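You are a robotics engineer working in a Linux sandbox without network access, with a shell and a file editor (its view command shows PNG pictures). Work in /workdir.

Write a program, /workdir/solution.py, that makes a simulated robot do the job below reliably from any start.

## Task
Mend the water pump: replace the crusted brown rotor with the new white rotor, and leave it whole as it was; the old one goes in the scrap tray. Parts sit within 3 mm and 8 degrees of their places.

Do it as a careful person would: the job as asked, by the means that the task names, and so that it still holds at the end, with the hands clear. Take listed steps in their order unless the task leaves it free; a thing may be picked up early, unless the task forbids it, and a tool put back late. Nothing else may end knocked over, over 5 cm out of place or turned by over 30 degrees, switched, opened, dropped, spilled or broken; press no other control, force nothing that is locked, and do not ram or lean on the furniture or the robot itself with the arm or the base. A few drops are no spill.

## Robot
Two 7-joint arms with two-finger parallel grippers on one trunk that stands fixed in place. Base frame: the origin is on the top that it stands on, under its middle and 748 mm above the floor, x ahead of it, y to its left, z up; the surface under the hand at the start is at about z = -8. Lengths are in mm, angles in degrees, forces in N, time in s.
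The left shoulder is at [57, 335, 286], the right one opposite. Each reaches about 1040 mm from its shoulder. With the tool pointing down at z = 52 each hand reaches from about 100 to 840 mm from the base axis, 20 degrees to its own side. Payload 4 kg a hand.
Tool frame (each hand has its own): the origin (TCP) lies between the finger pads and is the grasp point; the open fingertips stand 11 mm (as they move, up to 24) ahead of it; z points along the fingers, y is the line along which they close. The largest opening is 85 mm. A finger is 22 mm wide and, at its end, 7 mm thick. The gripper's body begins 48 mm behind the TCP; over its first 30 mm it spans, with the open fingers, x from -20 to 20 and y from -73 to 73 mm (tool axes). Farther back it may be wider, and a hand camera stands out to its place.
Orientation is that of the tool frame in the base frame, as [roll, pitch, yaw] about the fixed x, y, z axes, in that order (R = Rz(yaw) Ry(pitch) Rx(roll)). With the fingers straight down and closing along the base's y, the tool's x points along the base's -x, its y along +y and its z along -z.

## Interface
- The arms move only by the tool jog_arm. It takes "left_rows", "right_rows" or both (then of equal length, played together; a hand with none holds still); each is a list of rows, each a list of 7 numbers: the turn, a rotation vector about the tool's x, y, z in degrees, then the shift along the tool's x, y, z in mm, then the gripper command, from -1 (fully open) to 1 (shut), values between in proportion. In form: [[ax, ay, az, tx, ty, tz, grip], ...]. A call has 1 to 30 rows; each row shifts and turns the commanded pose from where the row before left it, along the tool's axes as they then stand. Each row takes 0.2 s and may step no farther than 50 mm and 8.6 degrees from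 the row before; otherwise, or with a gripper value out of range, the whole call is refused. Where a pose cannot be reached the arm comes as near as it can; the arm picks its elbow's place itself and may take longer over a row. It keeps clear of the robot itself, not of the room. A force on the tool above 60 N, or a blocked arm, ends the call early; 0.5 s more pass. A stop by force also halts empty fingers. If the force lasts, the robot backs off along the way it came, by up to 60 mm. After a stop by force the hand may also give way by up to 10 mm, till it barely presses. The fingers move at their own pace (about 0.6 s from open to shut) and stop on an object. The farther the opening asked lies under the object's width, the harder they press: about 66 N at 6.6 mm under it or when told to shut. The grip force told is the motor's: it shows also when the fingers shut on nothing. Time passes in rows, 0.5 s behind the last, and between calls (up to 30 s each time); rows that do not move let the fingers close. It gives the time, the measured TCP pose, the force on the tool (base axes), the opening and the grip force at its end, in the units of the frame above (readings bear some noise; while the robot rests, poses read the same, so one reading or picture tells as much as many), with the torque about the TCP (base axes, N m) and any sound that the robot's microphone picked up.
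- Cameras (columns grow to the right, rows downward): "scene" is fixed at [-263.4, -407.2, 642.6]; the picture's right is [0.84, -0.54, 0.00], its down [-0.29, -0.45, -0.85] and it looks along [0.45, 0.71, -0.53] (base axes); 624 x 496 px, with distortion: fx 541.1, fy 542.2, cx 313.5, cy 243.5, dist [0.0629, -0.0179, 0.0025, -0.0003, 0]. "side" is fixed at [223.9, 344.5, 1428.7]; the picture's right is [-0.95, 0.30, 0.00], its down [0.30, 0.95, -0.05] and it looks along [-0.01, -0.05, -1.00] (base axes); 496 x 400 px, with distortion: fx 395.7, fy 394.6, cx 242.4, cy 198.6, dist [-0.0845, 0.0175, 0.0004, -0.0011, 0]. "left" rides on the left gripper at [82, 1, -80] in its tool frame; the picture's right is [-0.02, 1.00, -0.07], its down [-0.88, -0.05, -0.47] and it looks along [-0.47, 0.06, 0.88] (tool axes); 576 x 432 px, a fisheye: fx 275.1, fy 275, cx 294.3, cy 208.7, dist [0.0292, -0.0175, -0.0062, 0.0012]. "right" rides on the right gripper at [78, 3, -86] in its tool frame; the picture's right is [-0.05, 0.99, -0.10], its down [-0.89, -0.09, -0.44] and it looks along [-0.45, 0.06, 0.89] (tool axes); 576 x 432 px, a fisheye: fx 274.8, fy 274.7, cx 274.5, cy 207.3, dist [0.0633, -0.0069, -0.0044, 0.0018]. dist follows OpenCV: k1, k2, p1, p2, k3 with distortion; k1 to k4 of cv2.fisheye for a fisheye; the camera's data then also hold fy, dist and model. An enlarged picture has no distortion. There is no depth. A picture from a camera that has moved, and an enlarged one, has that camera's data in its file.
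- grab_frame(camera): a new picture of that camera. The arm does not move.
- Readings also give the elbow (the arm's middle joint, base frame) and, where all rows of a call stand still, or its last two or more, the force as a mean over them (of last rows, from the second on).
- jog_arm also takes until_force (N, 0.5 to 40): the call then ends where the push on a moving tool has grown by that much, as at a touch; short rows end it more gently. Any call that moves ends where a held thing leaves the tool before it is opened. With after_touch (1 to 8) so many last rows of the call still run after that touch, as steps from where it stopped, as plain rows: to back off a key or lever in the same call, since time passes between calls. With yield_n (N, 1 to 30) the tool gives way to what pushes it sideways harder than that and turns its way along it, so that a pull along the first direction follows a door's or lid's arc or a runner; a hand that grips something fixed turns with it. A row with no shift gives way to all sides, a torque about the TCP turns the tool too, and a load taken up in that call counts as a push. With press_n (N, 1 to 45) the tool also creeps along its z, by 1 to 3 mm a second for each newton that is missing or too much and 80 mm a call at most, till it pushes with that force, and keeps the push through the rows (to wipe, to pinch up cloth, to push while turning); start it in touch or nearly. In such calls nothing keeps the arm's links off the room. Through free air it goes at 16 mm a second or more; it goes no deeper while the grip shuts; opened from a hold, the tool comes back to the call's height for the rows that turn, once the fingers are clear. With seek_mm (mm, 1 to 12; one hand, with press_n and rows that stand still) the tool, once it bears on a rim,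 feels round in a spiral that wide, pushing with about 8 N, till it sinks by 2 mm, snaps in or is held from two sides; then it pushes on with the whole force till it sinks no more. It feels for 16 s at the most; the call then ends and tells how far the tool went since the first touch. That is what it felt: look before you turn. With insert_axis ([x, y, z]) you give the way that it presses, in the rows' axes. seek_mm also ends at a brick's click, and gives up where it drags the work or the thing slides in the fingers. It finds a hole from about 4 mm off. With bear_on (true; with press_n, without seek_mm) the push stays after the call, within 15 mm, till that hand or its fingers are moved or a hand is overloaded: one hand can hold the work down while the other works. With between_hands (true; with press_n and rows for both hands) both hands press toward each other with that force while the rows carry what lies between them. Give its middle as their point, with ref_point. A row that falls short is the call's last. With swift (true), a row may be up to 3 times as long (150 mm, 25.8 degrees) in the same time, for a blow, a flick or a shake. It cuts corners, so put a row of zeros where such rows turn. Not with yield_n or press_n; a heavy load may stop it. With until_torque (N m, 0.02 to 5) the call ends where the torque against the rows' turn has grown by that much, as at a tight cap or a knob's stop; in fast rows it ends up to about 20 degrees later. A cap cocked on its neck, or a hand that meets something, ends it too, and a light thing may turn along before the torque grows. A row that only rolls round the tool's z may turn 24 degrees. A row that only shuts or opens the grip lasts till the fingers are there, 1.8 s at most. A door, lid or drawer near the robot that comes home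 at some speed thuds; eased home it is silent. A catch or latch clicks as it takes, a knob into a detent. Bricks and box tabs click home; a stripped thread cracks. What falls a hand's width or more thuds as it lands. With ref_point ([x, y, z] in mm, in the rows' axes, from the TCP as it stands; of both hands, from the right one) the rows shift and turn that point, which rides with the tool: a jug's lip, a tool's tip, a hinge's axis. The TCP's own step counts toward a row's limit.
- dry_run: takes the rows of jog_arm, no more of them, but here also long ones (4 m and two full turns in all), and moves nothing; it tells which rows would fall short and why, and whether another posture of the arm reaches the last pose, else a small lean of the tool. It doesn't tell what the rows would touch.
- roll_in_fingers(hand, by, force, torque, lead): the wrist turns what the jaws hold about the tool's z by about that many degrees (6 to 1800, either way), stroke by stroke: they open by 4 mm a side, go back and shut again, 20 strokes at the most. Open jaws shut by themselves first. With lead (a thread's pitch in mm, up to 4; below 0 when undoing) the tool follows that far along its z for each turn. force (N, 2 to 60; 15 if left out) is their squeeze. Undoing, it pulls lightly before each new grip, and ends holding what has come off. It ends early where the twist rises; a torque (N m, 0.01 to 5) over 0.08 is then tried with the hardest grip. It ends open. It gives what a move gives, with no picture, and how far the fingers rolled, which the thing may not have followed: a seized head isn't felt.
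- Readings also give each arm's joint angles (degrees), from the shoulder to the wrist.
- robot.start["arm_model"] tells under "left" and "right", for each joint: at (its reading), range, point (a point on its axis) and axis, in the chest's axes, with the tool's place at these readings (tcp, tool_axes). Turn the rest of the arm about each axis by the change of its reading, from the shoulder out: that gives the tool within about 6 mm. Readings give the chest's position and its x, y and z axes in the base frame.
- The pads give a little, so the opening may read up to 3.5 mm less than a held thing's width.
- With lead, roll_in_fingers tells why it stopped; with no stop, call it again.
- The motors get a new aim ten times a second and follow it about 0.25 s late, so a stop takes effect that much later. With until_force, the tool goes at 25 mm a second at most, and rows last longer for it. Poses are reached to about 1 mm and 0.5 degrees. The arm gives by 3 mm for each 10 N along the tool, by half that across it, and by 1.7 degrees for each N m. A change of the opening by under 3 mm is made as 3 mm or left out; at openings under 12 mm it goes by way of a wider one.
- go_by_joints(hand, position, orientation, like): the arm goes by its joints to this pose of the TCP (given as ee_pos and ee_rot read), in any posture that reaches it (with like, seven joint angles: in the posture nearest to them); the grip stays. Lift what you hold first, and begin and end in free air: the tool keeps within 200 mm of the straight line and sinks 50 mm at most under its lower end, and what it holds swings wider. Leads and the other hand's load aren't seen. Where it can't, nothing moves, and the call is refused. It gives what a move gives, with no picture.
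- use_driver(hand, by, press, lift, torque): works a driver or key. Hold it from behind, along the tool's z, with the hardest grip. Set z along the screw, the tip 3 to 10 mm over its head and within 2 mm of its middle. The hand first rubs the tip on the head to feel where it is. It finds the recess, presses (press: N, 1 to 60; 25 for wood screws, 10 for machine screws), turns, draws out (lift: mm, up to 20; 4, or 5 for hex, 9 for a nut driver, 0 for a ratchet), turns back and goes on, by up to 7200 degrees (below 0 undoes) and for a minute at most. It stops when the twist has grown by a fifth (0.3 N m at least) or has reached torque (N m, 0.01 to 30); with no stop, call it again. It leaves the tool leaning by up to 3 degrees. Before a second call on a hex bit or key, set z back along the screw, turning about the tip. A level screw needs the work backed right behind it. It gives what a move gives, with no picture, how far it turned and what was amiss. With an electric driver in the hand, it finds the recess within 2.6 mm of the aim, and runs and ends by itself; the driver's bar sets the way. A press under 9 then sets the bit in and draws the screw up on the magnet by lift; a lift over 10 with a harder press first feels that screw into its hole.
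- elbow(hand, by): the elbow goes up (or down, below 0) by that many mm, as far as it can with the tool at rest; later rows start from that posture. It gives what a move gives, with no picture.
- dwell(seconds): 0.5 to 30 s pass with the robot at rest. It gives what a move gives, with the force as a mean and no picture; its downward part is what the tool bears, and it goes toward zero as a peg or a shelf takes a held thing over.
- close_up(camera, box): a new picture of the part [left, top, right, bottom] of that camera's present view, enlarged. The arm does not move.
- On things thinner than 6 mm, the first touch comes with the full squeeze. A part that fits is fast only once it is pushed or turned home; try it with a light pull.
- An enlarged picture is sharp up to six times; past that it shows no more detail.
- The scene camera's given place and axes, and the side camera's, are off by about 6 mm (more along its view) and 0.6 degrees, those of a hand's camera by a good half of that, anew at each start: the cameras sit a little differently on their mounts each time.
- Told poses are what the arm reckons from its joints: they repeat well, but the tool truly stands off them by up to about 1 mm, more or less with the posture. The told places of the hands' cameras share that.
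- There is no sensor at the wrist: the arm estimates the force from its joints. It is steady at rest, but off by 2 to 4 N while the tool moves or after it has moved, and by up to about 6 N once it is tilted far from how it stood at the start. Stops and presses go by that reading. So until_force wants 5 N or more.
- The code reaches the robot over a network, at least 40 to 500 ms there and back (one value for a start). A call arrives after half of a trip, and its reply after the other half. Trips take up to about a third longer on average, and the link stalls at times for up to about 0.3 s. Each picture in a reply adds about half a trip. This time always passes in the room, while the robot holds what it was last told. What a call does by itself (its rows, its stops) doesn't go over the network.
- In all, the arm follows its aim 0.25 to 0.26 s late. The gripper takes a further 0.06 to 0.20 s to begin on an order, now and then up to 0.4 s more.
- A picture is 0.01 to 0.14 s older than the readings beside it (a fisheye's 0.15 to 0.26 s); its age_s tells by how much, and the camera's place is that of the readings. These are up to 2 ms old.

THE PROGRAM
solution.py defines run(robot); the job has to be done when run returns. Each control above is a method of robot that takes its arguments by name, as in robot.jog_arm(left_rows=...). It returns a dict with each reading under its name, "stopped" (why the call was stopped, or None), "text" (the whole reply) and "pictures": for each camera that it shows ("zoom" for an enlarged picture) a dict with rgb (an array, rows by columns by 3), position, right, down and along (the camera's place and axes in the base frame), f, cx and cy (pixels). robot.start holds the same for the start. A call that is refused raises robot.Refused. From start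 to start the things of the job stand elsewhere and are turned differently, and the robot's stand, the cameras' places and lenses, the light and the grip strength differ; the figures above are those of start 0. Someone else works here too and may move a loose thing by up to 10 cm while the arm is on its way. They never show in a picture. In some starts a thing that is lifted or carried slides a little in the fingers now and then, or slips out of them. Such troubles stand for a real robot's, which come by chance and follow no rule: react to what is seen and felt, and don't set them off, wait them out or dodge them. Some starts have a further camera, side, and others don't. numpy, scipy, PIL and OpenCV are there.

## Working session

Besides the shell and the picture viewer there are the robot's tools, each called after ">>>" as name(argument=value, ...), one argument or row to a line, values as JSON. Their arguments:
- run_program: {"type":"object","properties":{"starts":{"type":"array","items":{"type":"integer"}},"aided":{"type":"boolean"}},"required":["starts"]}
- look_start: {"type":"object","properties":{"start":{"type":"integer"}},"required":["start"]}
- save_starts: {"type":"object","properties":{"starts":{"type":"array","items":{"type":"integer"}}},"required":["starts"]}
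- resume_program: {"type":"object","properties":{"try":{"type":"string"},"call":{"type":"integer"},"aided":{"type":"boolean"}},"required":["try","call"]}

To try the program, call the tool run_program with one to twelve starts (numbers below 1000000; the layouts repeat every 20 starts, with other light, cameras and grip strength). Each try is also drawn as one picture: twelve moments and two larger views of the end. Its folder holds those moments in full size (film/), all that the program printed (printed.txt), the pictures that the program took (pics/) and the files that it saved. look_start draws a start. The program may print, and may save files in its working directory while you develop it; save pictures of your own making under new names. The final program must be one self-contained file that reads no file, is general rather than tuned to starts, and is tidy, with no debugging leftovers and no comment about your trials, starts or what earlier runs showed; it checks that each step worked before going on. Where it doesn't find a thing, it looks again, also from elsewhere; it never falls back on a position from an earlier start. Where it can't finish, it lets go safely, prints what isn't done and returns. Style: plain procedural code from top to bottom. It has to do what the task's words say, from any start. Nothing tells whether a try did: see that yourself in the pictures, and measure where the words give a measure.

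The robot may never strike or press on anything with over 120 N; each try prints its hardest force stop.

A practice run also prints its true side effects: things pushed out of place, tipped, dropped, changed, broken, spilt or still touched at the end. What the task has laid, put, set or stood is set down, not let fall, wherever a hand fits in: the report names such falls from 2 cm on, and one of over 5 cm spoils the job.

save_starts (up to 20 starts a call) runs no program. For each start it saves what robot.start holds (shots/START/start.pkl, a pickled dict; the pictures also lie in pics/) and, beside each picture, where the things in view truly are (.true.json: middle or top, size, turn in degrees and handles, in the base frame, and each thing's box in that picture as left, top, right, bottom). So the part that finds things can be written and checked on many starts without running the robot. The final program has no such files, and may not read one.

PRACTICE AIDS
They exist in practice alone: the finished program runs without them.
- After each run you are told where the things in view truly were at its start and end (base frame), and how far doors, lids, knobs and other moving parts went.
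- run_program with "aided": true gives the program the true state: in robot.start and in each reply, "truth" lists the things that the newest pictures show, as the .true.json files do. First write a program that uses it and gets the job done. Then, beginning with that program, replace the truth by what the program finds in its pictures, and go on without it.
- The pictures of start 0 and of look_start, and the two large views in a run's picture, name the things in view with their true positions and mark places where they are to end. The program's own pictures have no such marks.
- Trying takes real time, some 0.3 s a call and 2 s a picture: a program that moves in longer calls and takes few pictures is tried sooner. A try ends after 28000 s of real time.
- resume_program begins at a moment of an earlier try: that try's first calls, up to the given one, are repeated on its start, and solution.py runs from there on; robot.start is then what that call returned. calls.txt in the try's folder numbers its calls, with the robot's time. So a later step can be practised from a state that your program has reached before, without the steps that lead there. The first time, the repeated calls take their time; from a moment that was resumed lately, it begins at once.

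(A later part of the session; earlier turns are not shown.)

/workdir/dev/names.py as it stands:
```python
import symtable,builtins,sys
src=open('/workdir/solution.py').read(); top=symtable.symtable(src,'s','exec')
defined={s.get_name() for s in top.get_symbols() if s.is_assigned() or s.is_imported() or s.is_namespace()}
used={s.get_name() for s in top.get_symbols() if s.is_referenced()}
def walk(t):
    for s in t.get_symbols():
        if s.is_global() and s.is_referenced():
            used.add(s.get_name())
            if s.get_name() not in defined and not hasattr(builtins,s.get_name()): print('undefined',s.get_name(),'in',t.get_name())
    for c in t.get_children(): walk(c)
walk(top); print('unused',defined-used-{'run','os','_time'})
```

```bash
cd /workdir && ls && wc -l src/*.py && cat build.sh && cat dev/dbg.py
```

```text
L
build.sh
dev
lib.py
mont.py
pics
runs
shots
solution.py
src
src_015
src_018
src_025
start0
   15 src/a_head.py
   59 src/b_parts.py
  109 src/c_geom.py
  183 src/d_fit.py
  396 src/e_motion.py
   35 src/f_pics.py
  125 src/g_map.py
  353 src/h_find.py
  367 src/i_task.py
   45 src/y_begin.py
 1687 total
#!/bin/bash
cd /workdir; cat src/*.py dev/dbg.py > lib.py
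if [ "$1" = final ]; then cat src/*.py | grep -v '#DBG' > solution.py; else cp lib.py solution.py; fi
python dev/names.py




# ================= development logging
import sys, pickle, time as _time, os
_D = SimpleNamespace(n=0, k=0, f=None, mishaps=[], t=0, truth={}, heard=[])
def _fmt(a):
    if isinstance(a, np.ndarray) and a.shape == (4, 4):
        down = a[2, 2] < -0.3
        return "<%.1f %.1f %.1f y%.0f t%.1f>" % (*a[:3, 3], bearing(a[:, 0]), tilt_of(a))
    if isinstance(a, (np.ndarray, tuple, list)):
        try: return "[" + " ".join("%.1f" % v for v in np.ravel(a)) + "]"
        except Exception: return str(a)
    if isinstance(a, float): return "%.2f" % a
    return str(a)
def log(*a):
    if _D.f is None: _D.f = open("log.txt", "w")
    _D.f.write("%d " % _D.n + " ".join(_fmt(x) for x in a) + "\n"); _D.f.flush()
def log_call(job, control, arguments, r):
    _D.n += 1; _D.t = r.get("time", _D.t)
    for t in r.get("truth", []) if r.get("pictures") else []: _D.truth[t["name"]] = (_D.n, t)
    if control in ("grab_frame", "close_up"): return
    if control == "dry_run":
        if "fall short" in r["text"]: log("  .dry", r["text"][:260].replace("\n", " "))
        return
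    h = arguments.get("hand") or ("left" if "left_rows" in arguments else "right")
    heard = [l for l in r["text"].split("\n") if l.startswith("heard")]
    if heard: _D.heard.append("%d:%s" % (_D.n, heard[0][7:30]))
    why = (r.get("stopped") or "")
    log("  .", control[:3], h[0], "t%.0f" % _D.t, len(arguments.get(h + "_rows", [])), tool_pose(job, h), "F", r[h + "_ft_force"], "g%.1f" % gap(job, h),
        "q3=%.0f q7=%.0f" % tuple(r[h + "_joint angles"][2::4]), "e%.0f" % np.linalg.norm(job.shoulder[h] + arm_joints(job, h, tool_pose(job, h)[None])[0][0] - r[h + "_elbow"]), "UF" if "as was asked" in why else why[:200], *heard)
_TN = {"new rotor": "new white rotor", "old rotor": "crusted brown rotor", "cover with the ring": "chamber cover", "cover": "chamber cover"}
def log_fit(job, tag, name, picture, fit, guess):
    _D.k += 1
    n, t = _D.truth.get(_TN.get(name, name), (0, None))
    log("fit%d" % _D.k, tag, name, float(fit[0]), fit[1], "d", fit[1][:3, 3] - guess[:3, 3], *(["TRUE", t["centre"], t["yaw"], t["tilt"]] if t and n == _D.n else []))
    if picture is not None:
        p = {k: v for k, v in picture.items() if k not in ("slope", "maps")}
        pickle.dump((_D.n, tag, name, name in job.fitted, p, fit, guess, job.table), open("f%03d.pkl" % _D.k, "wb"))
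def log_map(job, picture, spots):
    tint, shown = top_view(job, picture); im = np.clip(np.exp(tint) * 170, 0, 255).astype(np.uint8) * shown[..., None]
    im[job.seen, 1] = np.maximum(70, np.minimum(255, im[job.seen, 1] * 1.25)); im[job.clutter, 0] = 255; im[job.beyond > 0, 2] = 200
    for i, s in enumerate(spots): cv2.putText(im, str(i), tuple(int(v) for v in ((s[:2] - MAP_CORNER) / CELL)[::-1]), 0, 0.5, (0, 0, 255), 1)
    cv2.imwrite("map%03d.png" % _D.n, im[::-1, ::-1, ::-1]); log("spots", *spots[:6])
def log_mishap():
    e = sys.exc_info()[1]; log("MISHAP", e); _D.mishaps.append("%d:%s" % (_D.n, str(e)[:50]))
def log_end(job):
    print("calls", _D.n, "t", _D.t, "| mishaps", *[m.replace(" left the fingers", " L").replace("the ", "") for m in _D.mishaps[:9]])

DROPS, SEED = 5, 0
_D.drops = 0; _D.dropped = []; _D.rng = None
_call0 = call
def call(job, control, **a):
    if _D.rng is None: _D.rng = np.random.default_rng(int(abs(job.robot.start["pictures"].get("scene", {"position": [1]})["position"][0]) * 1000) + SEED)
    hand = next(iter(job.held), None)
    rows = a.get("%s_rows" % hand)
    if control == "jog_arm" and rows and _D.drops < DROPS:
        p = (1 / 14 if "rotor" in job.held[hand][0] else 1 / 60) / (1 + 8 * _D.dropped.count(job.held[hand][0]))
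        for k, row in enumerate(rows):
            if np.linalg.norm(row[3:6]) > 4 and _D.rng.random() < p * (1.5 if np.linalg.norm(row[3:6]) > 9 else 0.4 * (k > 2)):
                rows = [list(r) for r in rows[:k + 2]]; grip = rows[0][6]
                for r in rows[k:]: r[6] = 1 - 2 * (gap(job, hand) + 5) / 85
                _call0(job, control, **{hand + "_rows": rows})
                r = dict(_call0(job, control, **{hand + "_rows": [[0] * 6 + [grip]]}))
                if gap(job, hand) > job.opening[hand] + 4:
                    r["stopped"] = "dev drop failed"; return r
                _D.drops += 1; _D.dropped.append(job.held[hand][0]); log("DEV DROP", job.held[hand][0], tool_pose(job, hand))
                r["stopped"] = "the held thing left the tool"; return r
    return _call0(job, control, **a)
```

```bash
cd /workdir && cat src/a_head.py src/b_parts.py src/c_geom.py src/d_fit.py
```

```text
"""Mend the water pump: swap its crusted rotor for the new one and close it again.

Lengths are in mm and angles in degrees. A pose is a 4 x 4 matrix in the base frame;
a part's own frame has its origin in the middle of its foot and z along its axis.
"""
import itertools
import re
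from contextlib import suppress
from types import SimpleNamespace

import cv2
import numpy as np
from scipy.optimize import least_squares
from scipy.spatial.transform import Rotation

# The parts. tubes: (inner radius, outer radius, bottom, top); rims: (radius, height) of sharp edges;
# vanes: (length, half thickness, bottom, top); rests: the tilts at which the part can lie; width: between
# the pads; bite: from the fingertips to the middle of the grip; hold, waist: the height of that middle in a grip
# straight from above and in any other; seat: the foot's height over the table in the whole pump; guide: how
# far above its seat the part can first meet the pump.
ROTOR = dict(tubes=[(0, 9.1, 0.6, 29.2), (0, 14, 29.2, 32), (0, 4, 32, 47)],
             rims=[(9.1, 0.6), (14, 29.2), (14, 32), (4, 47), (3, 48)], vanes=(13.7, 0.9, 32, 43.8), rests=[81],
             height=48, radius=14, width=25, bite=4.5, hold=39, waist=32, stem=9, seat=50, guide=33)
RING = dict(tubes=[(10, 21, 0, 18)], rims=[(21, 0), (21, 18), (10, 0), (10, 18)], rests=[90],
            height=18, radius=21, width=42, bite=6.5, hold=10, waist=15.5, seat=99, guide=16)
COVER = dict(tubes=[(19.5, 22, 0, 19), (6, 22, 19, 21), (6, 9, 21, 36)],
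             rims=[(22, 0), (19.5, 0), (22, 21), (9, 21), (9, 36), (6, 36)], rests=[90, 131, 180],
             height=36, radius=22, width=44, bite=7, hold=11, waist=17, seat=78, guide=21, snaps=True)
STRAINER = dict(tubes=[(23, 26, 0.5, 45), (0, 26, 45, 47)], rims=[(26, 0.5), (23, 0), (26, 47), (25, 48)],
                rests=[90, 180], height=48, radius=26, width=52, bite=13, hold=30, waist=30, seat=74, guide=44,
                snaps=True)
BOTH = dict(COVER, tubes=COVER["tubes"] + [(10, 21, 21, 39)], rims=COVER["rims"] + [(21, 21), (21, 39), (10, 39)],
            rests=[91, 180], height=39)
BOTH["halves"] = (dict(BOTH, sides=BOTH["tubes"][3:], rims=BOTH["rims"][6:]),
                  dict(BOTH, sides=COVER["tubes"], rims=COVER["rims"]))
PARTS = {"strainer": STRAINER, "filter ring": RING, "cover": COVER, "cover with the ring": BOTH,
         "old rotor": ROTOR, "new rotor": ROTOR}

# The least and the most of red over green, of green over blue (log ratios) and of mottling that a part shows.
GREY, GREEN = [(-0.17, -0.3, 0), (0.45, 0.5, 0.02)], [(-3, -0.1, 0), (-0.15, 2, 1)]
CRUSTED, YELLOW = [(-0.1, -0.1, 0.016), (1, 0.8, 1)], [(-0.15, 0.15, 0.016), (0.6, 3, 1)]
LOOKS = {"strainer": GREEN, "filter ring": YELLOW, "cover": GREY, "cover with the ring": YELLOW,
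         "old rotor": CRUSTED, "new rotor": GREY}

BOARD, TRAY_FLOOR, TALLEST = 12, 4, 290

# Upright blocks: (x, y, yaw, half length, half width, rounding, height over the table).
PUMP_BLOCKS = [(0, 0, 0, 68, 48, 0, BOARD), (0, 0, 0, 36, 32, 0, 74), (46, 0, 0, 18, 9, 0, 66),
               (0, 0, 0, 0, 0, 23, 83)]
ROBOT_BLOCKS = [(0, 0, 0, 0, 0, 57, 80), (-8, 0, 0, 88, 30, 0, 118), (0, 0, 0, 0, 0, 22, 1200)]

HANDS = ("left", "right")
MANNERS = ("straight", "righting", "anyhow")
UPPER_ARM, FOREARM, HAND_LENGTH, CAMERA_OUT = 421, 314.4, 309.5, 80
LOW, CRUISE, HIGH = 30, 220, 365
FOLDED = 230
HOVER = 55
SPARE = 18
TRIES = 8
FOUND, SURE = 0.6, 0.8

# The map of the table top: rows run along x, columns along y.
CELL, MAP_CORNER = 2.0, np.array([-160.0, -840.0])
MAP = MAP_CORNER + CELL * np.dstack(np.mgrid[:460, :840])


class Mishap(Exception):
    """A step did not go as planned."""


class Missing(Mishap):
    """A thing can't be found anywhere."""


# ---------------------------------------------------------------- geometry

def first(items):
    return items[0]


def make_pose(place, turn=np.eye(3)):
    pose = np.eye(4)
    pose[:3, :3], pose[:3, 3] = turn, place
    return pose


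def turned(x=0.0, y=0.0, z=0.0):
    return Rotation.from_rotvec([x, y, z], degrees=True).as_matrix()


def shifted(pose, x=0.0, y=0.0, z=0.0):
    return make_pose(pose[:3, 3] + [x, y, z], pose[:3, :3])


def apply(pose, points):
    return np.asarray(points, float) @ pose[:3, :3].T + pose[:3, 3]


def wrap(angle):
    return (angle + 180) % 360 - 180


def bearing(vector):
    return np.degrees(np.arctan2(vector[1], vector[0]))


def tilt_of(pose):
    return np.degrees(np.arccos(np.clip(pose[2, 2], -1, 1)))


def apart(a, b):
    """Distance and angle between two poses."""
    return (np.linalg.norm(a[:3, 3] - b[:3, 3]),
            np.degrees(Rotation.from_matrix(a[:3, :3].T @ b[:3, :3]).magnitude()))


def camera_axes(picture):
    return np.array([picture["right"], picture["down"], picture["along"]], float).T


def project(picture, points):
    """Pixels of points in the base frame; what the lens can't see lands far outside."""
    q = (np.asarray(points, float) - picture["position"]) @ camera_axes(picture)
    off = np.hypot(q[..., 0], q[..., 1]) + 1e-9
    angle = np.arctan2(off, q[..., 2])
    k = picture.get("dist")
    if picture.get("model") == "fisheye":
        a2 = angle ** 2
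        scale = angle * (1 + a2 * (k[0] + a2 * (k[1] + a2 * (k[2] + a2 * k[3])))) / off
        x, y, seen = q[..., 0] * scale, q[..., 1] * scale, angle < 1.0
    else:
        depth = np.maximum(q[..., 2], 1e-3)
        x, y, seen = q[..., 0] / depth, q[..., 1] / depth, angle < 1.4
        if k is not None:
            r2 = np.minimum(x * x + y * y, 4)
            scale = 1 + r2 * (k[0] + r2 * (k[1] + r2 * k[4]))
            x, y = (x * scale + 2 * k[2] * x * y + k[3] * (r2 + 2 * x * x),
                    y * scale + 2 * k[3] * x * y + k[2] * (r2 + 2 * y * y))
            seen = angle < 0.9
    pixels = np.stack([picture["cx"] + picture["f"] * x, picture["cy"] + picture.get("fy", picture["f"]) * y], -1)
    return np.where(seen[..., None], pixels, -1e4)


def in_frame(picture, pixels, margin=0):
    rows, columns = picture["rgb"].shape[:2]
    return np.all((pixels >= margin) & (pixels <= np.array([columns, rows]) - 1 - margin), axis=-1)


def sample(image, pixels):
    """Values of an image at a two-dimensional array of pixels."""
    return cv2.remap(image, pixels.astype(np.float32), None, cv2.INTER_LINEAR, borderMode=cv2.BORDER_REPLICATE)


def fingertip(opening):
    """How far the fingertips stand ahead of the TCP."""
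    return np.sqrt(57.15 ** 2 - (opening / 2 - 5.2) ** 2) - 32.6


def pointing_down(place, yaw, lean=0.0):
    """A tool pose; its camera lies toward yaw, and a lean above 0 raises the camera."""
    return make_pose(place, turned(z=yaw) @ turned(x=180) @ turned(y=lean))


def yaw_and_swing(pose):
    """A tool's orientation as a turn about the vertical and a swing away from pointing down."""
    turn = pose[:3, :3] @ turned(x=180)
    _, _, z, w = Rotation.from_matrix(turn).as_quat()
    yaw = wrap(2 * np.degrees(np.arctan2(z, w)))
    return yaw, Rotation.from_matrix(turned(z=-yaw) @ turn).as_rotvec(degrees=True)


def between(start, end, step=35.0, long_way=False):
    """Tool poses on the straight way from start to end, each one row from the last."""
    (yaw, swing), (end_yaw, end_swing) = yaw_and_swing(start), yaw_and_swing(end)
    turn = wrap(end_yaw - yaw)
    turn -= long_way * np.copysign(360, turn)
    way = end[:3, 3] - start[:3, 3]
    count = int(max(np.linalg.norm(way) / step, (abs(turn) + np.linalg.norm(end_swing - swing)) / 8)) + 1
    return [make_pose(start[:3, 3] + s * way,
                      turned(z=yaw + s * turn) @ turned(*(swing + s * (end_swing - swing))) @ turned(x=180))
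            for s in np.arange(1, count + 1) / count]


# ---------------------------------------------------------------- fitting a part's outline to pictures

def with_edges(picture):
    """Add the picture's colour gradient, in units of its own grain."""
    smooth = cv2.GaussianBlur(np.sqrt(picture["rgb"].astype(np.float32) + 10), (0, 0), 1.2)
    slope = np.dstack([cv2.Sobel(smooth, -1, 1, 0), cv2.Sobel(smooth, -1, 0, 1)])
    grain = np.percentile(np.linalg.norm(slope[::3, ::3], axis=2), 35)
    return dict(picture, slope=slope / max(grain, 0.12), maps={})


def edge_strength(picture, pixels, normals):
    """Gradient across an expected edge, less the gradient along it."""
    slope = sample(picture["slope"], pixels)
    nx, ny = normals[..., :1], normals[..., 1:]
    across = np.linalg.norm(slope[..., :3] * nx + slope[..., 3:] * ny, axis=-1)
    along = np.linalg.norm(slope[..., 3:] * nx - slope[..., :3] * ny, axis=-1)
    return np.maximum(across - 1.5 * along, 0)


def inside_part(part, points):
    r, z = np.hypot(points[..., 0], points[..., 1]), points[..., 2]
    solid = np.zeros(r.shape, bool)
    for inner, outer, low, high in part["tubes"]:
        solid |= (r >= inner * 1.01) & (r < outer - 0.1) & (z > low + 0.05) & (z < high - 0.05)
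    if "vanes" in part:
        length, half, low, high = part["vanes"]
        side = r * np.sin((np.arctan2(points[..., 1], points[..., 0]) + np.pi / 6) % (np.pi / 3) - np.pi / 6)
        solid |= (r < length - 0.1) & (np.abs(side) < half - 0.1) & (z > low) & (z < high - 0.1)
    return solid


def inside_fingers(opening, points):
    x, y, back = np.abs(points[..., 0]), np.abs(points[..., 1]) - opening / 2, fingertip(opening) - points[..., 2]
    return (((x < 12) & (y > -1) & (y < 16) & (back > -1))
            | ((x < 20) & (y > -1) & (y < 34) & (back > 36)) | ((x < 30) & (y < 34) & (points[..., 2] < -47)))


def outline(part, pose, picture, spacing=1.2):
    """Points on the part's edges that the picture should show (part frame), and their normals in it."""
    eye = apply(np.linalg.inv(pose), picture["position"])
    points, tangents, lines = [], [], []
    for radius, z in part["rims"]:
        a = np.linspace(0, 2 * np.pi, int(2 * np.pi * radius / spacing), endpoint=False)
        points.append(np.c_[radius * np.cos(a), radius * np.sin(a), np.full(len(a), z)])
        tangents.append(np.c_[-np.sin(a), np.cos(a), np.zeros(len(a))])
    for _, radius, low, high in part.get("sides", part["tubes"]):
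        if np.hypot(*eye[:2]) > radius and high - low > 4:
            for side in (-1, 1):
                a = np.arctan2(eye[1], eye[0]) + side * np.arccos(radius / np.hypot(*eye[:2]))
                lines.append([[radius * np.cos(a), radius * np.sin(a), z] for z in (low, high)])
    if "vanes" in part:
        length, half, low, high = part["vanes"]
        vane = [[[length, -half, high], [length, half, high]]]
        for y in (-half, half):
            vane += [[[4.5, y, high], [length, y, high]], [[length, y, low], [length, y, high]]]
        for angle in range(0, 360, 60):
            lines += list(np.array(vane) @ turned(z=angle).T)
    for start, end in np.array(lines, float).reshape(-1, 2, 3):
        length = np.linalg.norm(end - start)
        count = max(2, int(length / spacing))
        points.append(start + (np.arange(count)[:, None] + 0.5) / count * (end - start))
        tangents.append(np.tile((end - start) / length, (count, 1)))
    points, tangents = np.vstack(points), np.vstack(tangents)
    sight = (eye - points) / np.linalg.norm(eye - points, axis=1, keepdims=True)
    rays = points[:, None] + sight[:, None] * np.r_[0.4, 0.8, 1.3, 2:60:1.0][:, None]
    hidden = inside_part(part, rays)
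    if "tool" in picture:
        hidden |= inside_fingers(picture["opening"], apply(np.linalg.inv(picture["tool"]) @ pose, rays))
    pixels = project(picture, apply(pose, points))
    run = project(picture, apply(pose, points + 0.1 * tangents)) - pixels
    keep = ~hidden.any(1) & in_frame(picture, pixels, 4) & (np.abs((sight * tangents).sum(1)) < 0.95)
    normals = np.c_[-run[:, 1], run[:, 0]] / (np.linalg.norm(run, axis=1, keepdims=True) + 1e-9)
    return points[keep], normals[keep]


def middle_of(part, pose):
    return apply(pose, [0, 0, part["height"] / 2])


def pixels_per_mm(picture, place):
    return picture["f"] / max((place - picture["position"]) @ picture["along"], 1)


def nearest_edges(part, pose, picture, reach):
    """The outline's points, their normals, the best edge pixel within reach of each and how clear it is."""
    points, normals = outline(part, pose, picture)
    if len(points) == 0:
        return points, normals, normals, np.zeros(0)
    pixels = project(picture, apply(pose, points))
    span = max(2.0, reach * pixels_per_mm(picture, middle_of(part, pose)))
    steps = np.linspace(-span, span, 2 * int(2.5 * span) + 1)
    strength = edge_strength(picture, pixels[:, None] + steps[:, None] * normals[:, None], normals[:, None])
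    peak = np.zeros(strength.shape, bool)
    peak[:, 1:-1] = (strength[:, 1:-1] > strength[:, :-2]) & (strength[:, 1:-1] >= strength[:, 2:])
    best = np.argmax(peak * np.sqrt(strength) * np.exp(-(steps / span) ** 2), axis=1)
    found = (peak * strength)[np.arange(len(best)), best]
    return points, normals, pixels + steps[best, None] * normals, np.clip((found - 0.7) / 2, 0, 1)


def match(part, pose, picture):
    """Share of the part's outline that lies on edges of the picture."""
    clear = nearest_edges(part, pose, picture, 0.4)[3]
    return clear.sum() / max(len(clear), 80)


def nudged(part, pose, change):
    """The pose after a shift and a turn (base axes) about the part's middle."""
    middle = middle_of(part, pose)
    turn = turned(*change[3:])
    return make_pose(middle + change[:3] + turn @ (pose[:3, 3] - middle), turn @ pose[:3, :3])


def remounted(picture, change):
    """The picture with its camera shifted and turned along the camera's own axes."""
    axes = camera_axes(picture)
    right, down, along = (axes @ turned(*change[3:])).T
    return dict(picture, position=picture["position"] + axes @ change[:3], right=right, down=down, along=along)


def edge_maps(picture, blur):
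    """The picture's edges in twelve directions, blurred by so many pixels."""
    if blur not in picture["maps"]:
        rows, columns = picture["rgb"].shape[:2]
        grid = np.dstack(np.meshgrid(np.arange(columns), np.arange(rows)))
        maps = np.dstack([cv2.GaussianBlur(edge_strength(picture, grid, np.float32([np.cos(a), np.sin(a)])), (0, 0), blur)
                          for a in np.arange(12) * np.pi / 12])
        picture["maps"][blur] = maps / (maps + 2)
    return picture["maps"][blur]


def rough_fit(part, poses, picture, span, axes):
    """Slide each pose over a grid along two axes; gives the poses at their best places, the best first."""
    step = np.clip(span / 15, 0.6, 1.4)
    line = step * np.arange(-round(span / step), round(span / step) + 1)
    shifts = np.array(list(itertools.product(line, line))) @ axes
    maps = edge_maps(picture, max(1, round(0.45 * step * pixels_per_mm(picture, poses[0][:3, 3]))))
    results = []
    for pose in poses:
        points, normals = outline(part, pose, picture, 2.0)
        pixels = project(picture, apply(pose, points)[None] + shifts[:, None])
        seen = in_frame(picture, pixels)
        at = np.rint(pixels * seen[..., None]).astype(int)
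        way = np.rint(np.arctan2(normals[:, 1], normals[:, 0]) / np.pi * 12).astype(int) % 12
        score = (maps[at[..., 1], at[..., 0], way] * seen).sum(1) / max(len(points), 50)
        results.append((score.max(), shifted(pose, *shifts[np.argmax(score)])))
    return [pose for _, pose in sorted(results, key=first, reverse=True)]


def fine_fit(part, pose, picture, freedom):
    """Least-squares fit of the outline; the rows of freedom are the pose's likely changes. Gives (match, pose)."""
    scale, free, x = pixels_per_mm(picture, pose[:3, 3]), np.eye(len(freedom)), np.zeros(len(freedom))
    for reach in (2.0, 1.5, 1.2, 0.9, 0.7, 0.5, 0.5):
        points, normals, found, clear = nearest_edges(part, nudged(part, pose, x @ freedom), picture, reach)
        miss, *tried = (((project(picture, apply(nudged(part, pose, at @ freedom), points)) - found) * normals).sum(1)
                        / scale for at in (x, *(x + 0.01 * free)))
        slopes = (np.array(tried) - miss) / 0.01
        change = np.zeros(len(free))
        for _ in range(5):
            weighted = slopes * clear / (1 + ((miss + change @ slopes) / (0.3 * reach)) ** 2) ** 2 / 0.3 ** 2
            change = -np.linalg.solve(weighted @ slopes.T + free, weighted @ miss + x)
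        x = x + change
    pose = nudged(part, pose, x @ freedom)
    return match(part, pose, picture), pose


def best_fit(part, poses, picture, span, play, axes=np.eye(3)[:2]):
    """The best (match, pose) near any of the poses; play is how far height and tilt may be off."""
    fits = [(0, poses[0])]
    for pose in rough_fit(part, poses, picture, span, axes)[:6 + len(poses) // 24] if picture else ():
        freedom = np.vstack([np.diag([5, 5, *play, play[1], 6 * np.hypot(*pose[:2, 2])]),
                             [0, 0, 0, *(6 * pose[:3, 2] * ("vanes" in part))]])
        if "halves" in part:
            ring, cover = part["halves"]
            ring_score, pose = fine_fit(ring, pose, picture, freedom)
            across = pose[:3, :2].T
            score, pose = fine_fit(cover, rough_fit(cover, [pose], picture, 1.2, across)[0], picture,
                                   np.c_[across, 0 * across])
            fits.append(((score + ring_score) / 2, pose))
        else:
            fits.append(fine_fit(part, pose, picture, freedom))
    return max(fits, key=first)
```

```bash
cd /workdir && cat src/e_motion.py src/f_pics.py
```

```text
# ---------------------------------------------------------------- moving an arm

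def call(job, control, **arguments):
    try:
        reply = getattr(job.robot, control)(**arguments)
    except job.robot.Refused as why:
        raise Mishap(f"{control} was refused: {why}") from why
    job.readings.update({name: value for name, value in reply.items() if name.startswith(HANDS)})
    for line in reply["text"].splitlines():
        job.heard += re.findall("snap|pop", line) if line.startswith("heard") else []
    log_call(job, control, arguments, reply) #DBG
    return reply


def tool_pose(job, hand):
    turn = Rotation.from_euler("xyz", job.readings[hand + "_ee_rot"], degrees=True).as_matrix()
    return make_pose(job.readings[hand + "_ee_pos"], turn)


def gap(job, hand):
    return job.readings[hand + "_finger_gap"]


def wrist_roll(job, hand):
    return job.roll_sign[hand] * job.readings[hand + "_joint angles"][6]


def rows_through(job, hand, poses):
    rows = []
    for before, after in zip([job.aim[hand]] + poses, poses):
        step = np.linalg.inv(before) @ after
        rows.append([*Rotation.from_matrix(step[:3, :3]).as_rotvec(degrees=True), *step[:3, 3],
                     np.clip(1 - 2 * job.opening[hand] / 85, -1, 1)])
    return {hand + "_rows": np.array(rows).tolist()}


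def jog(job, hand, poses, **options):
    """Move through the poses; tells whether a touch that was asked for ended the move."""
    for done in range(0, len(poses), 30):
        start, stretch = job.aim[hand], poses[done:done + 30]
        reply = call(job, "jog_arm", **rows_through(job, hand, stretch), **options)
        why = reply["stopped"] or ("a pose was out of reach" if "out of reach" in reply["text"] else "")
        job.aim[hand] = tool_pose(job, hand) if why or "press_n" in options else stretch[-1]
        if "left the tool" in why:
            return lose(job, hand) if hand in job.held else move(job, hand, poses[-1], 8)
        if "as was asked" in why or (why and "seek_mm" in options):
            return True
        if "blocked" in why or "passed its limit" in why:
            back_off(job, hand, [start] + stretch)
        if why:
            raise Mishap(why)
    return False


def back_off(job, hand, way):
    """Go back a little along a way on which the arm has met something, and remember the place if it is high."""
    here = job.aim[hand]
    if here[2, 3] > CRUISE - 20:
        job.bumps.append(here[:3, 3])
    reached = np.argmin([sum(apart(here, pose)) for pose in way])
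    call(job, "jog_arm", **rows_through(job, hand, between(here, way[max(0, reached - 2)])))
    job.aim[hand] = tool_pose(job, hand)


def lose(job, hand):
    name = job.held.pop(hand)[0]
    job.last_seen[name] = tool_pose(job, hand)[:2, 3]
    raise Mishap(f"the {name} left the fingers")


def move(job, hand, target, step=25.0, **options):
    return jog(job, hand, between(job.aim[hand], target, step), **options)


def settle(job, hand, target, within=0.7):
    """Correct the tool, in free air, till it reads the target."""
    for _ in range(4):
        distance, angle = apart(tool_pose(job, hand), target)
        if distance < within and angle < 0.8:
            break
        job.aim[hand] = tool_pose(job, hand)
        jog(job, hand, between(job.aim[hand], target) + [target])


def set_opening(job, hand, opening):
    if opening != job.opening[hand]:
        job.opening[hand] = opening
        jog(job, hand, [job.aim[hand]])


def feel_down(job, hand, target, force=6):
    return move(job, hand, target, 2.0, until_force=force)


# ---------------------------------------------------------------- finding a way

def arm_joints(job, hand, poses):
    """The elbow's and the wrist's places, from the shoulder, for tool poses with the elbow up."""
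    wrist = poses[:, :3, 3] - HAND_LENGTH * poses[:, :3, 2] - job.shoulder[hand]
    span, out = np.linalg.norm(wrist, axis=1), np.linalg.norm(wrist[:, :2], axis=1)
    rise = np.arctan2(wrist[:, 2], out) + np.arccos(
        np.clip((UPPER_ARM ** 2 + span ** 2 - FOREARM ** 2) / (2 * UPPER_ARM * span), -1, 1))
    return UPPER_ARM * np.c_[wrist[:, :2] * (np.cos(rise) / out)[:, None], np.sin(rise)], wrist


def elbow_at(job, hand, pose):
    return job.shoulder[hand] + arm_joints(job, hand, pose[None])[0][0]


def arm_posture(job, hand, poses):
    """Shoulder-to-wrist span, wrist bend and wrist roll for tool poses."""
    poses = np.array(poses)
    elbow, wrist = arm_joints(job, hand, poses)
    forearm = np.einsum("ni,nij->jn", wrist - elbow, poses[:, :3, :3])
    return np.linalg.norm(wrist, axis=1), np.degrees(np.arctan2(np.hypot(*forearm[:2]), forearm[2])), bearing(forearm)


def in_reach(job, hand, poses, spare=0):
    span, bend, roll = arm_posture(job, hand, poses)
    return bool(np.all((span > 250 + spare) & (span < 726 - spare) & (bend < 113) & (abs(roll) < 162 - spare))
                and np.all(abs(np.diff(roll)) < 150))


def hand_balls(opening):
    """Balls (x, y, z, radius) that cover the hand, in the tool frame."""
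    tip, half = fingertip(opening), opening / 2
    quarter = [(6, half + 4, tip - 5, 5), (4, half + 7, tip - 16, 9), (4, half + 9, tip - 30, 10),
               (4, half + 17, tip - 46, 16), (4, half / 2 + 38, -42, 16), (4, 57, -62, 17), (4, 57, -82, 15),
               (0, 25, -68, 22)]
    rest = [(0, 0, -105, 42), (0, 0, -150, 44), (0, 0, -200, 46), (0, 0, -255, 50), (0, 0, -310, 60),
            (84, 0, -92, 27), (55, 0, -110, 20), (55, 25, -160, 28), (55, -25, -160, 28), (-42, 0, -100, 28)]
    return np.array([(a * x, b * y, z, r) for x, y, z, r in quarter for a in (-1, 1) for b in (-1, 1)] + rest)


def carried_balls(job, hand):
    """Balls that cover the hand and what it holds."""
    balls = hand_balls(gap(job, hand))
    if hand not in job.held:
        return balls
    name, load = job.held[hand]
    part = PARTS[name]
    a, r = np.arange(8) * np.pi / 4, part["radius"] - 5
    points = np.vstack([np.c_[r * np.cos(a), r * np.sin(a), np.full(8, z)] for z in (5, part["height"] - 5)])
    return np.vstack([balls, np.c_[apply(load, points), np.full(16, 7)]])


def blocks(job, skip=()):
    """Everything that is known to stand on the table, as upright blocks."""
    found = list(ROBOT_BLOCKS)
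    for x, y, _ in job.shoulder.values():
        found += [(x, y, 0, 54, 54, 0, 14), (x, y, 0, 0, 0, 52, 350)]
    if job.pump is not None and "pump" not in skip:
        yaw = bearing(job.pump[:, 0])
        found += [(*apply(job.pump, [x, y, 0])[:2], yaw, *size) for x, y, _, *size in PUMP_BLOCKS]
        found += [(*job.pump[:2, 3], 0, 0, 0, PARTS[name]["radius"], PARTS[name]["seat"] + PARTS[name]["height"])
                  for name in job.fitted if name not in skip]
    if job.tray is not None and "tray" not in skip:
        x, y, yaw, length, width = job.tray
        for a, b in ((1, 0), (-1, 0), (0, 1), (0, -1)):
            middle = turned(z=yaw)[:2, :2] @ [a * (length - 3), b * (width - 3)] + [x, y]
            found.append((*middle, yaw, 3 if a else length, 3 if b else width, 0, 30))
        found.append((*job.tray, 0, 4))
    for name, pose in job.loose.items():
        if name not in skip:
            part = PARTS[name]
            middle, across = middle_of(part, pose), np.hypot(*pose[:2, 2])
            top = middle[2] - job.table + abs(pose[2, 2]) * part["height"] / 2 + across * part["radius"]
            rounding = part["radius"] * abs(pose[2, 2])
            found.append((*middle[:2], bearing(pose[:, 2]), across * part["height"] / 2, part["radius"] - rounding,
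                          rounding, top))
    return found


def beside(block, points):
    """Level distance of points from a block, below 0 inside it."""
    x, y, yaw, length, width, rounding, _ = block
    over = np.abs((points[..., :2] - [x, y]) @ turned(z=yaw)[:2, :2]) - [length, width]
    return np.linalg.norm(np.maximum(over, 0), axis=-1) + np.minimum(over.max(-1), 0) - rounding


def on_map(layer, points):
    cells = np.clip(np.rint((points[..., :2] - MAP_CORNER) / CELL).astype(int), 0, np.array(layer.shape) - 1)
    return layer[cells[..., 0], cells[..., 1]]


def ball_places(poses, balls):
    poses = np.array(poses)
    return np.einsum("nij,bj->nbi", poses[:, :3, :3], balls[:, :3]) + poses[:, None, :3, 3]


def clearance(job, poses, balls, skip=()):
    """The least room between the balls, carried by the tool through the poses, and the things on the table."""
    places = ball_places(poses, balls)
    height = places[..., 2] - job.table
    room = (height - on_map(job.relief, places)) / 1.7
    for block in blocks(job, skip):
        out, up = beside(block, places), height - block[6]
        room = np.minimum(room, np.hypot(np.maximum(out, 0), np.maximum(up, 0)) + np.minimum(np.maximum(out, up), 0))
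    return (room - balls[:, 3]).min()


def over_table(job, pose, balls):
    return (apply(pose, balls[:, :3])[:, 2] - balls[:, 3]).min() - job.table


def within_joints(job, hand, poses):
    """Whether the arm, by its model, can go on from where it is through the poses."""
    span, bend, roll = arm_posture(job, hand, [job.aim[hand]] + poses)
    roll = np.unwrap(roll, period=360) + 360 * round((wrist_roll(job, hand) - roll[0]) / 360)
    return (abs(roll).max() < max(168, abs(roll[0]) + 2) and bend.max() < max(115, bend[0] + 1)
            and min(246, span[0] - 1) < span.min() and span.max() < max(730, span[0] + 1))


def rehearse(job, hand, poses):
    """What the robot's own dry run says of a way."""
    picks = sorted(set(np.linspace(0, len(poses) - 1, 30).round().astype(int)))
    try:
        return call(job, "dry_run", **rows_through(job, hand, [poses[i] for i in picks]))["text"]
    except Mishap:
        return "would fall short"


def nears_bump(job, way):
    """Whether a way leads back to where an arm was once blocked."""
    distances = [np.linalg.norm(np.array(way)[:, :3, 3] - bump, axis=1) for bump in job.bumps]
    return any(distance.min() < min(70, distance[0] - 5) for distance in distances)


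def ways(job, hand, target):
    """Clear ways to the target: up, across and down, or else straight."""
    start, base, balls = job.aim[hand], job.shoulder[hand][:2], carried_balls(job, hand)
    lowest = max(pose[2, 3] + max(0, LOW - over_table(job, pose, balls)) for pose in (start, target))
    sides = [pose[:2, 3] - base for pose in (start, target)]
    outward = sum(side / np.linalg.norm(side) for side in sides)
    middle = (start[:2, 3] + target[:2, 3]) / 2
    vias = [middle, base + 300 * outward / np.linalg.norm(outward), middle + [90, 0], np.array([280, 0.15 * base[1]])]
    wanted = min(15, clearance(job, [start, target], balls) - 1)

    def clear(way):
        return (clearance(job, way, balls) >= wanted and not nears_bump(job, [start] + way)
                and min(pose[0, 3] for pose in way) > MAP_CORNER[0] + 30)

    def arch(via, long_way, height):
        up, down = (shifted(pose, z=height - pose[2, 3]) for pose in (start, target))
        across = between(up, down, long_way=long_way)
        if via is not middle:
            turning = make_pose([*via, height], across[(len(across) - 1) // 2][:3, :3])
            across = between(up, turning) + between(turning, down)
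        return between(start, up) + across + between(down, target)

    heights = sorted({max(lowest, min(lowest + z, HIGH)) for z in (0, 30, 60, 100, 160)})
    for choice in itertools.product(vias, (False, True)):
        yield from itertools.islice(filter(clear, (arch(*choice, height) for height in heights)), 1)
    yield from filter(clear, [between(start, target)])


def go_along(job, hand, way):
    """Move along a way; where the tool swings far, stop now and then to mind the elbow."""
    stages = 1 + int(np.linalg.norm(way[-1][:3, 2] - way[0][:3, 2]) / 0.3)
    for stage, poses in enumerate(np.array_split(np.array(way + way[-1:]), stages)):
        if stage:
            tuck_elbow(job, hand, 50)
        jog(job, hand, between(job.aim[hand], poses[0]) + list(poses[1:]))
    settle(job, hand, way[-1], 2.5)


def follow(job, hand, target, onward=()):
    """Go to the target by a way from which the arm can also go onward; tells whether there was one."""
    if apart(job.aim[hand], tool_pose(job, hand))[0] > 3:
        job.aim[hand] = tool_pose(job, hand)
    tuck_elbow(job, hand, 60 if hand in job.held else 15)
    tail = [pose for a, b in zip([target, *onward], onward) for pose in between(a, b)]
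    for way in ways(job, hand, target):
        if not within_joints(job, hand, way + tail):
            continue
        verdict = rehearse(job, hand, way + tail)
        if "no clear posture" in verdict:
            break
        if "fall short" not in verdict:
            go_along(job, hand, way)
            return True
    log("no way", hand, target) #DBG
    return False


def arm_bearing(job, hand, place):
    return bearing(place[:2] - job.shoulder[hand][:2])


def untwist(job, hand, pose):
    """Go by the joints to a pose in free air, with the arm in one upright plane; tells whether it could."""
    (elbow,), (wrist,) = arm_joints(job, hand, pose[None])
    _, (bend,), (roll,) = arm_posture(job, hand, [pose])
    way, sign = bearing(wrist), job.roll_sign[hand]
    upper, fore = (bearing((link @ turned(z=way))[::-2]) for link in (elbow, wrist - elbow))
    try:
        call(job, "go_by_joints", hand=hand, position=pose[:3, 3].tolist(),
             orientation=Rotation.from_matrix(pose[:3, :3]).as_euler("xyz", degrees=True).tolist(),
             like=np.array([sign * way, upper, 0, fore - upper, 0, bend, sign * roll]).tolist())
    except Mishap:
        log("go_by_joints refused") #DBG
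        return False
    job.aim[hand] = tool_pose(job, hand)
    return True


def tuck_elbow(job, hand, slack):
    """Bring back an elbow that has wandered aside by more than the slack."""
    pose = job.aim[hand]
    twist = abs(job.readings[hand + "_joint angles"][2])
    aside = np.linalg.norm(elbow_at(job, hand, pose) - job.readings[hand + "_elbow"])
    if twist > 50:
        move(job, hand, shifted(pose, z=max(0, CRUISE - 60 - pose[2, 3])))
        untwist(job, hand, job.aim[hand])
    elif max(twist - 15, aside) > slack and clearance(job, [pose], carried_balls(job, hand)) > 10 + twist / 3:
        untwist(job, hand, pose)


def draw_in(job, hand):
    """Bring a hand from where it hangs at the start toward its shoulder."""
    if hand not in job.drawn_in:
        job.drawn_in.add(hand)
        way = arm_bearing(job, hand, job.aim[hand][:, 3])
        place = job.shoulder[hand] + 310 * turned(z=way)[:, 0]
        pose = pointing_down([*place[:2], HIGH], way + np.clip(wrist_roll(job, hand), -120, 120))
        if not untwist(job, hand, pose):
            follow(job, hand, pose)


def from_arm(job, hand, target, place):
    """Level distance of a place from the arm when that reaches to the target."""
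    wrist = apply(target, [0, 0, -HAND_LENGTH])
    arm = np.vstack([np.linspace(job.shoulder[hand], wrist, 20), target[:3, 3]])
    return np.linalg.norm(arm[:, :2] - place[:2], axis=1).min()


def beyond_table(job, pose):
    """How far the hand stands out over what isn't known to be open table."""
    return on_map(job.beyond, apply(pose, hand_balls(85)[:, :3])).max()


def folded(job, hand, way, roll, out=FOLDED):
    """The tool pose of an arm that points a way, drawn in toward its shoulder."""
    return pointing_down([*(job.shoulder[hand] + out * turned(z=way)[:, 0])[:2], CRUISE], way + np.clip(roll, -80, 80))


def swing(job, hand, target):
    """Where the way to a target passes close by the shoulder, turn the empty arm toward it folded."""
    ends = job.aim[hand][:2, 3], target[:2, 3]
    way, new_way = (arm_bearing(job, hand, end) for end in ends)
    closest = np.linalg.norm(np.linspace(*ends, 20) - job.shoulder[hand][:2], axis=1).min()
    if hand in job.held or abs(wrap(new_way - way)) < 25 or closest > FOLDED + 60:
        return
    before = folded(job, hand, way, wrist_roll(job, hand))
    after = folded(job, hand, new_way, arm_posture(job, hand, [target])[2][0])
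    if apart(job.aim[hand], before)[0] < 30 or follow(job, hand, before):
        untwist(job, hand, after)


def make_room(job, hand, target):
    """Take the other arm aside if it is near where this hand is going; tells whether it is out of the way."""
    def room(place):
        return from_arm(job, hand, target, place)

    idle = other(hand)
    if room(job.aim[idle][:, 3]) > 270 and room(job.readings[idle + "_elbow"]) > min(230, room(job.shoulder[idle]) - 30):
        return True
    draw_in(job, idle)
    choices = []
    for out, way in itertools.product(FOLDED + np.array([0, 60, 110]), range(-100, 101, 10)):
        pose = folded(job, idle, way, wrist_roll(job, idle), out)
        crowding = (max(0, 370 - room(pose[:, 3])) + 2 * max(0, 240 - room(elbow_at(job, idle, pose)))
                    + 2 * max(0, 150 - np.linalg.norm(pose[:2, 3])))
        overhang = max(0, beyond_table(job, pose))
        if out == FOLDED or overhang < 10:
            choices.append((crowding + 0.3 * overhang + 0.1 * apart(job.aim[idle], pose)[0], pose))
    for _, pose in sorted(choices, key=first)[:4]:
        swing(job, idle, pose)
        if apart(job.aim[idle], pose)[0] < 30 or follow(job, idle, pose):
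            break
    return room(job.aim[idle][:, 3]) > 200


def travel(job, hand, target, onward=()):
    """Take a hand to a target, from which it can go onward; tells whether it could."""
    draw_in(job, hand)
    if not make_room(job, hand, target):
        return False
    swing(job, hand, target)
    return follow(job, hand, target, onward)


def other(hand):
    return HANDS[1 - HANDS.index(hand)]


# ---------------------------------------------------------------- taking pictures

def as_mounted(job, hand, picture):
    return dict(remounted(picture, job.mount[hand]), tool=tool_pose(job, hand), opening=gap(job, hand))


def hand_camera(job, hand, tool):
    """The data of a hand's camera with the tool at a pose."""
    lens = job.lens[hand]
    carried = tool @ np.linalg.inv(lens["tool"])
    right, down, along = (carried[:3, :3] @ camera_axes(lens)).T
    return remounted(dict(lens, position=apply(carried, lens["position"]), right=right, down=down, along=along),
                     job.mount[hand])


def wide_picture(job, hand):
    return as_mounted(job, hand, call(job, "grab_frame", camera=hand)["pictures"][hand])


def zoom(job, name, camera, place, radius):
    """A camera's enlarged picture of what lies round a place."""
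    pixel = project(camera, place)
    half = max(radius * camera["f"] / np.linalg.norm(place - camera["position"]), 36)
    box = np.clip([pixel - half, pixel + half], 0, camera["rgb"].shape[1::-1]).astype(int).ravel().tolist()
    return call(job, "close_up", camera=name, box=box)["pictures"]["zoom"]


def close_picture(job, hand, place, radius):
    """A hand's enlarged picture of a place, or None where that is out of view."""
    camera = hand_camera(job, hand, tool_pose(job, hand))
    if not in_frame(camera, project(camera, place), 6):
        return None
    return with_edges(as_mounted(job, hand, zoom(job, hand, camera, place, radius)))
```

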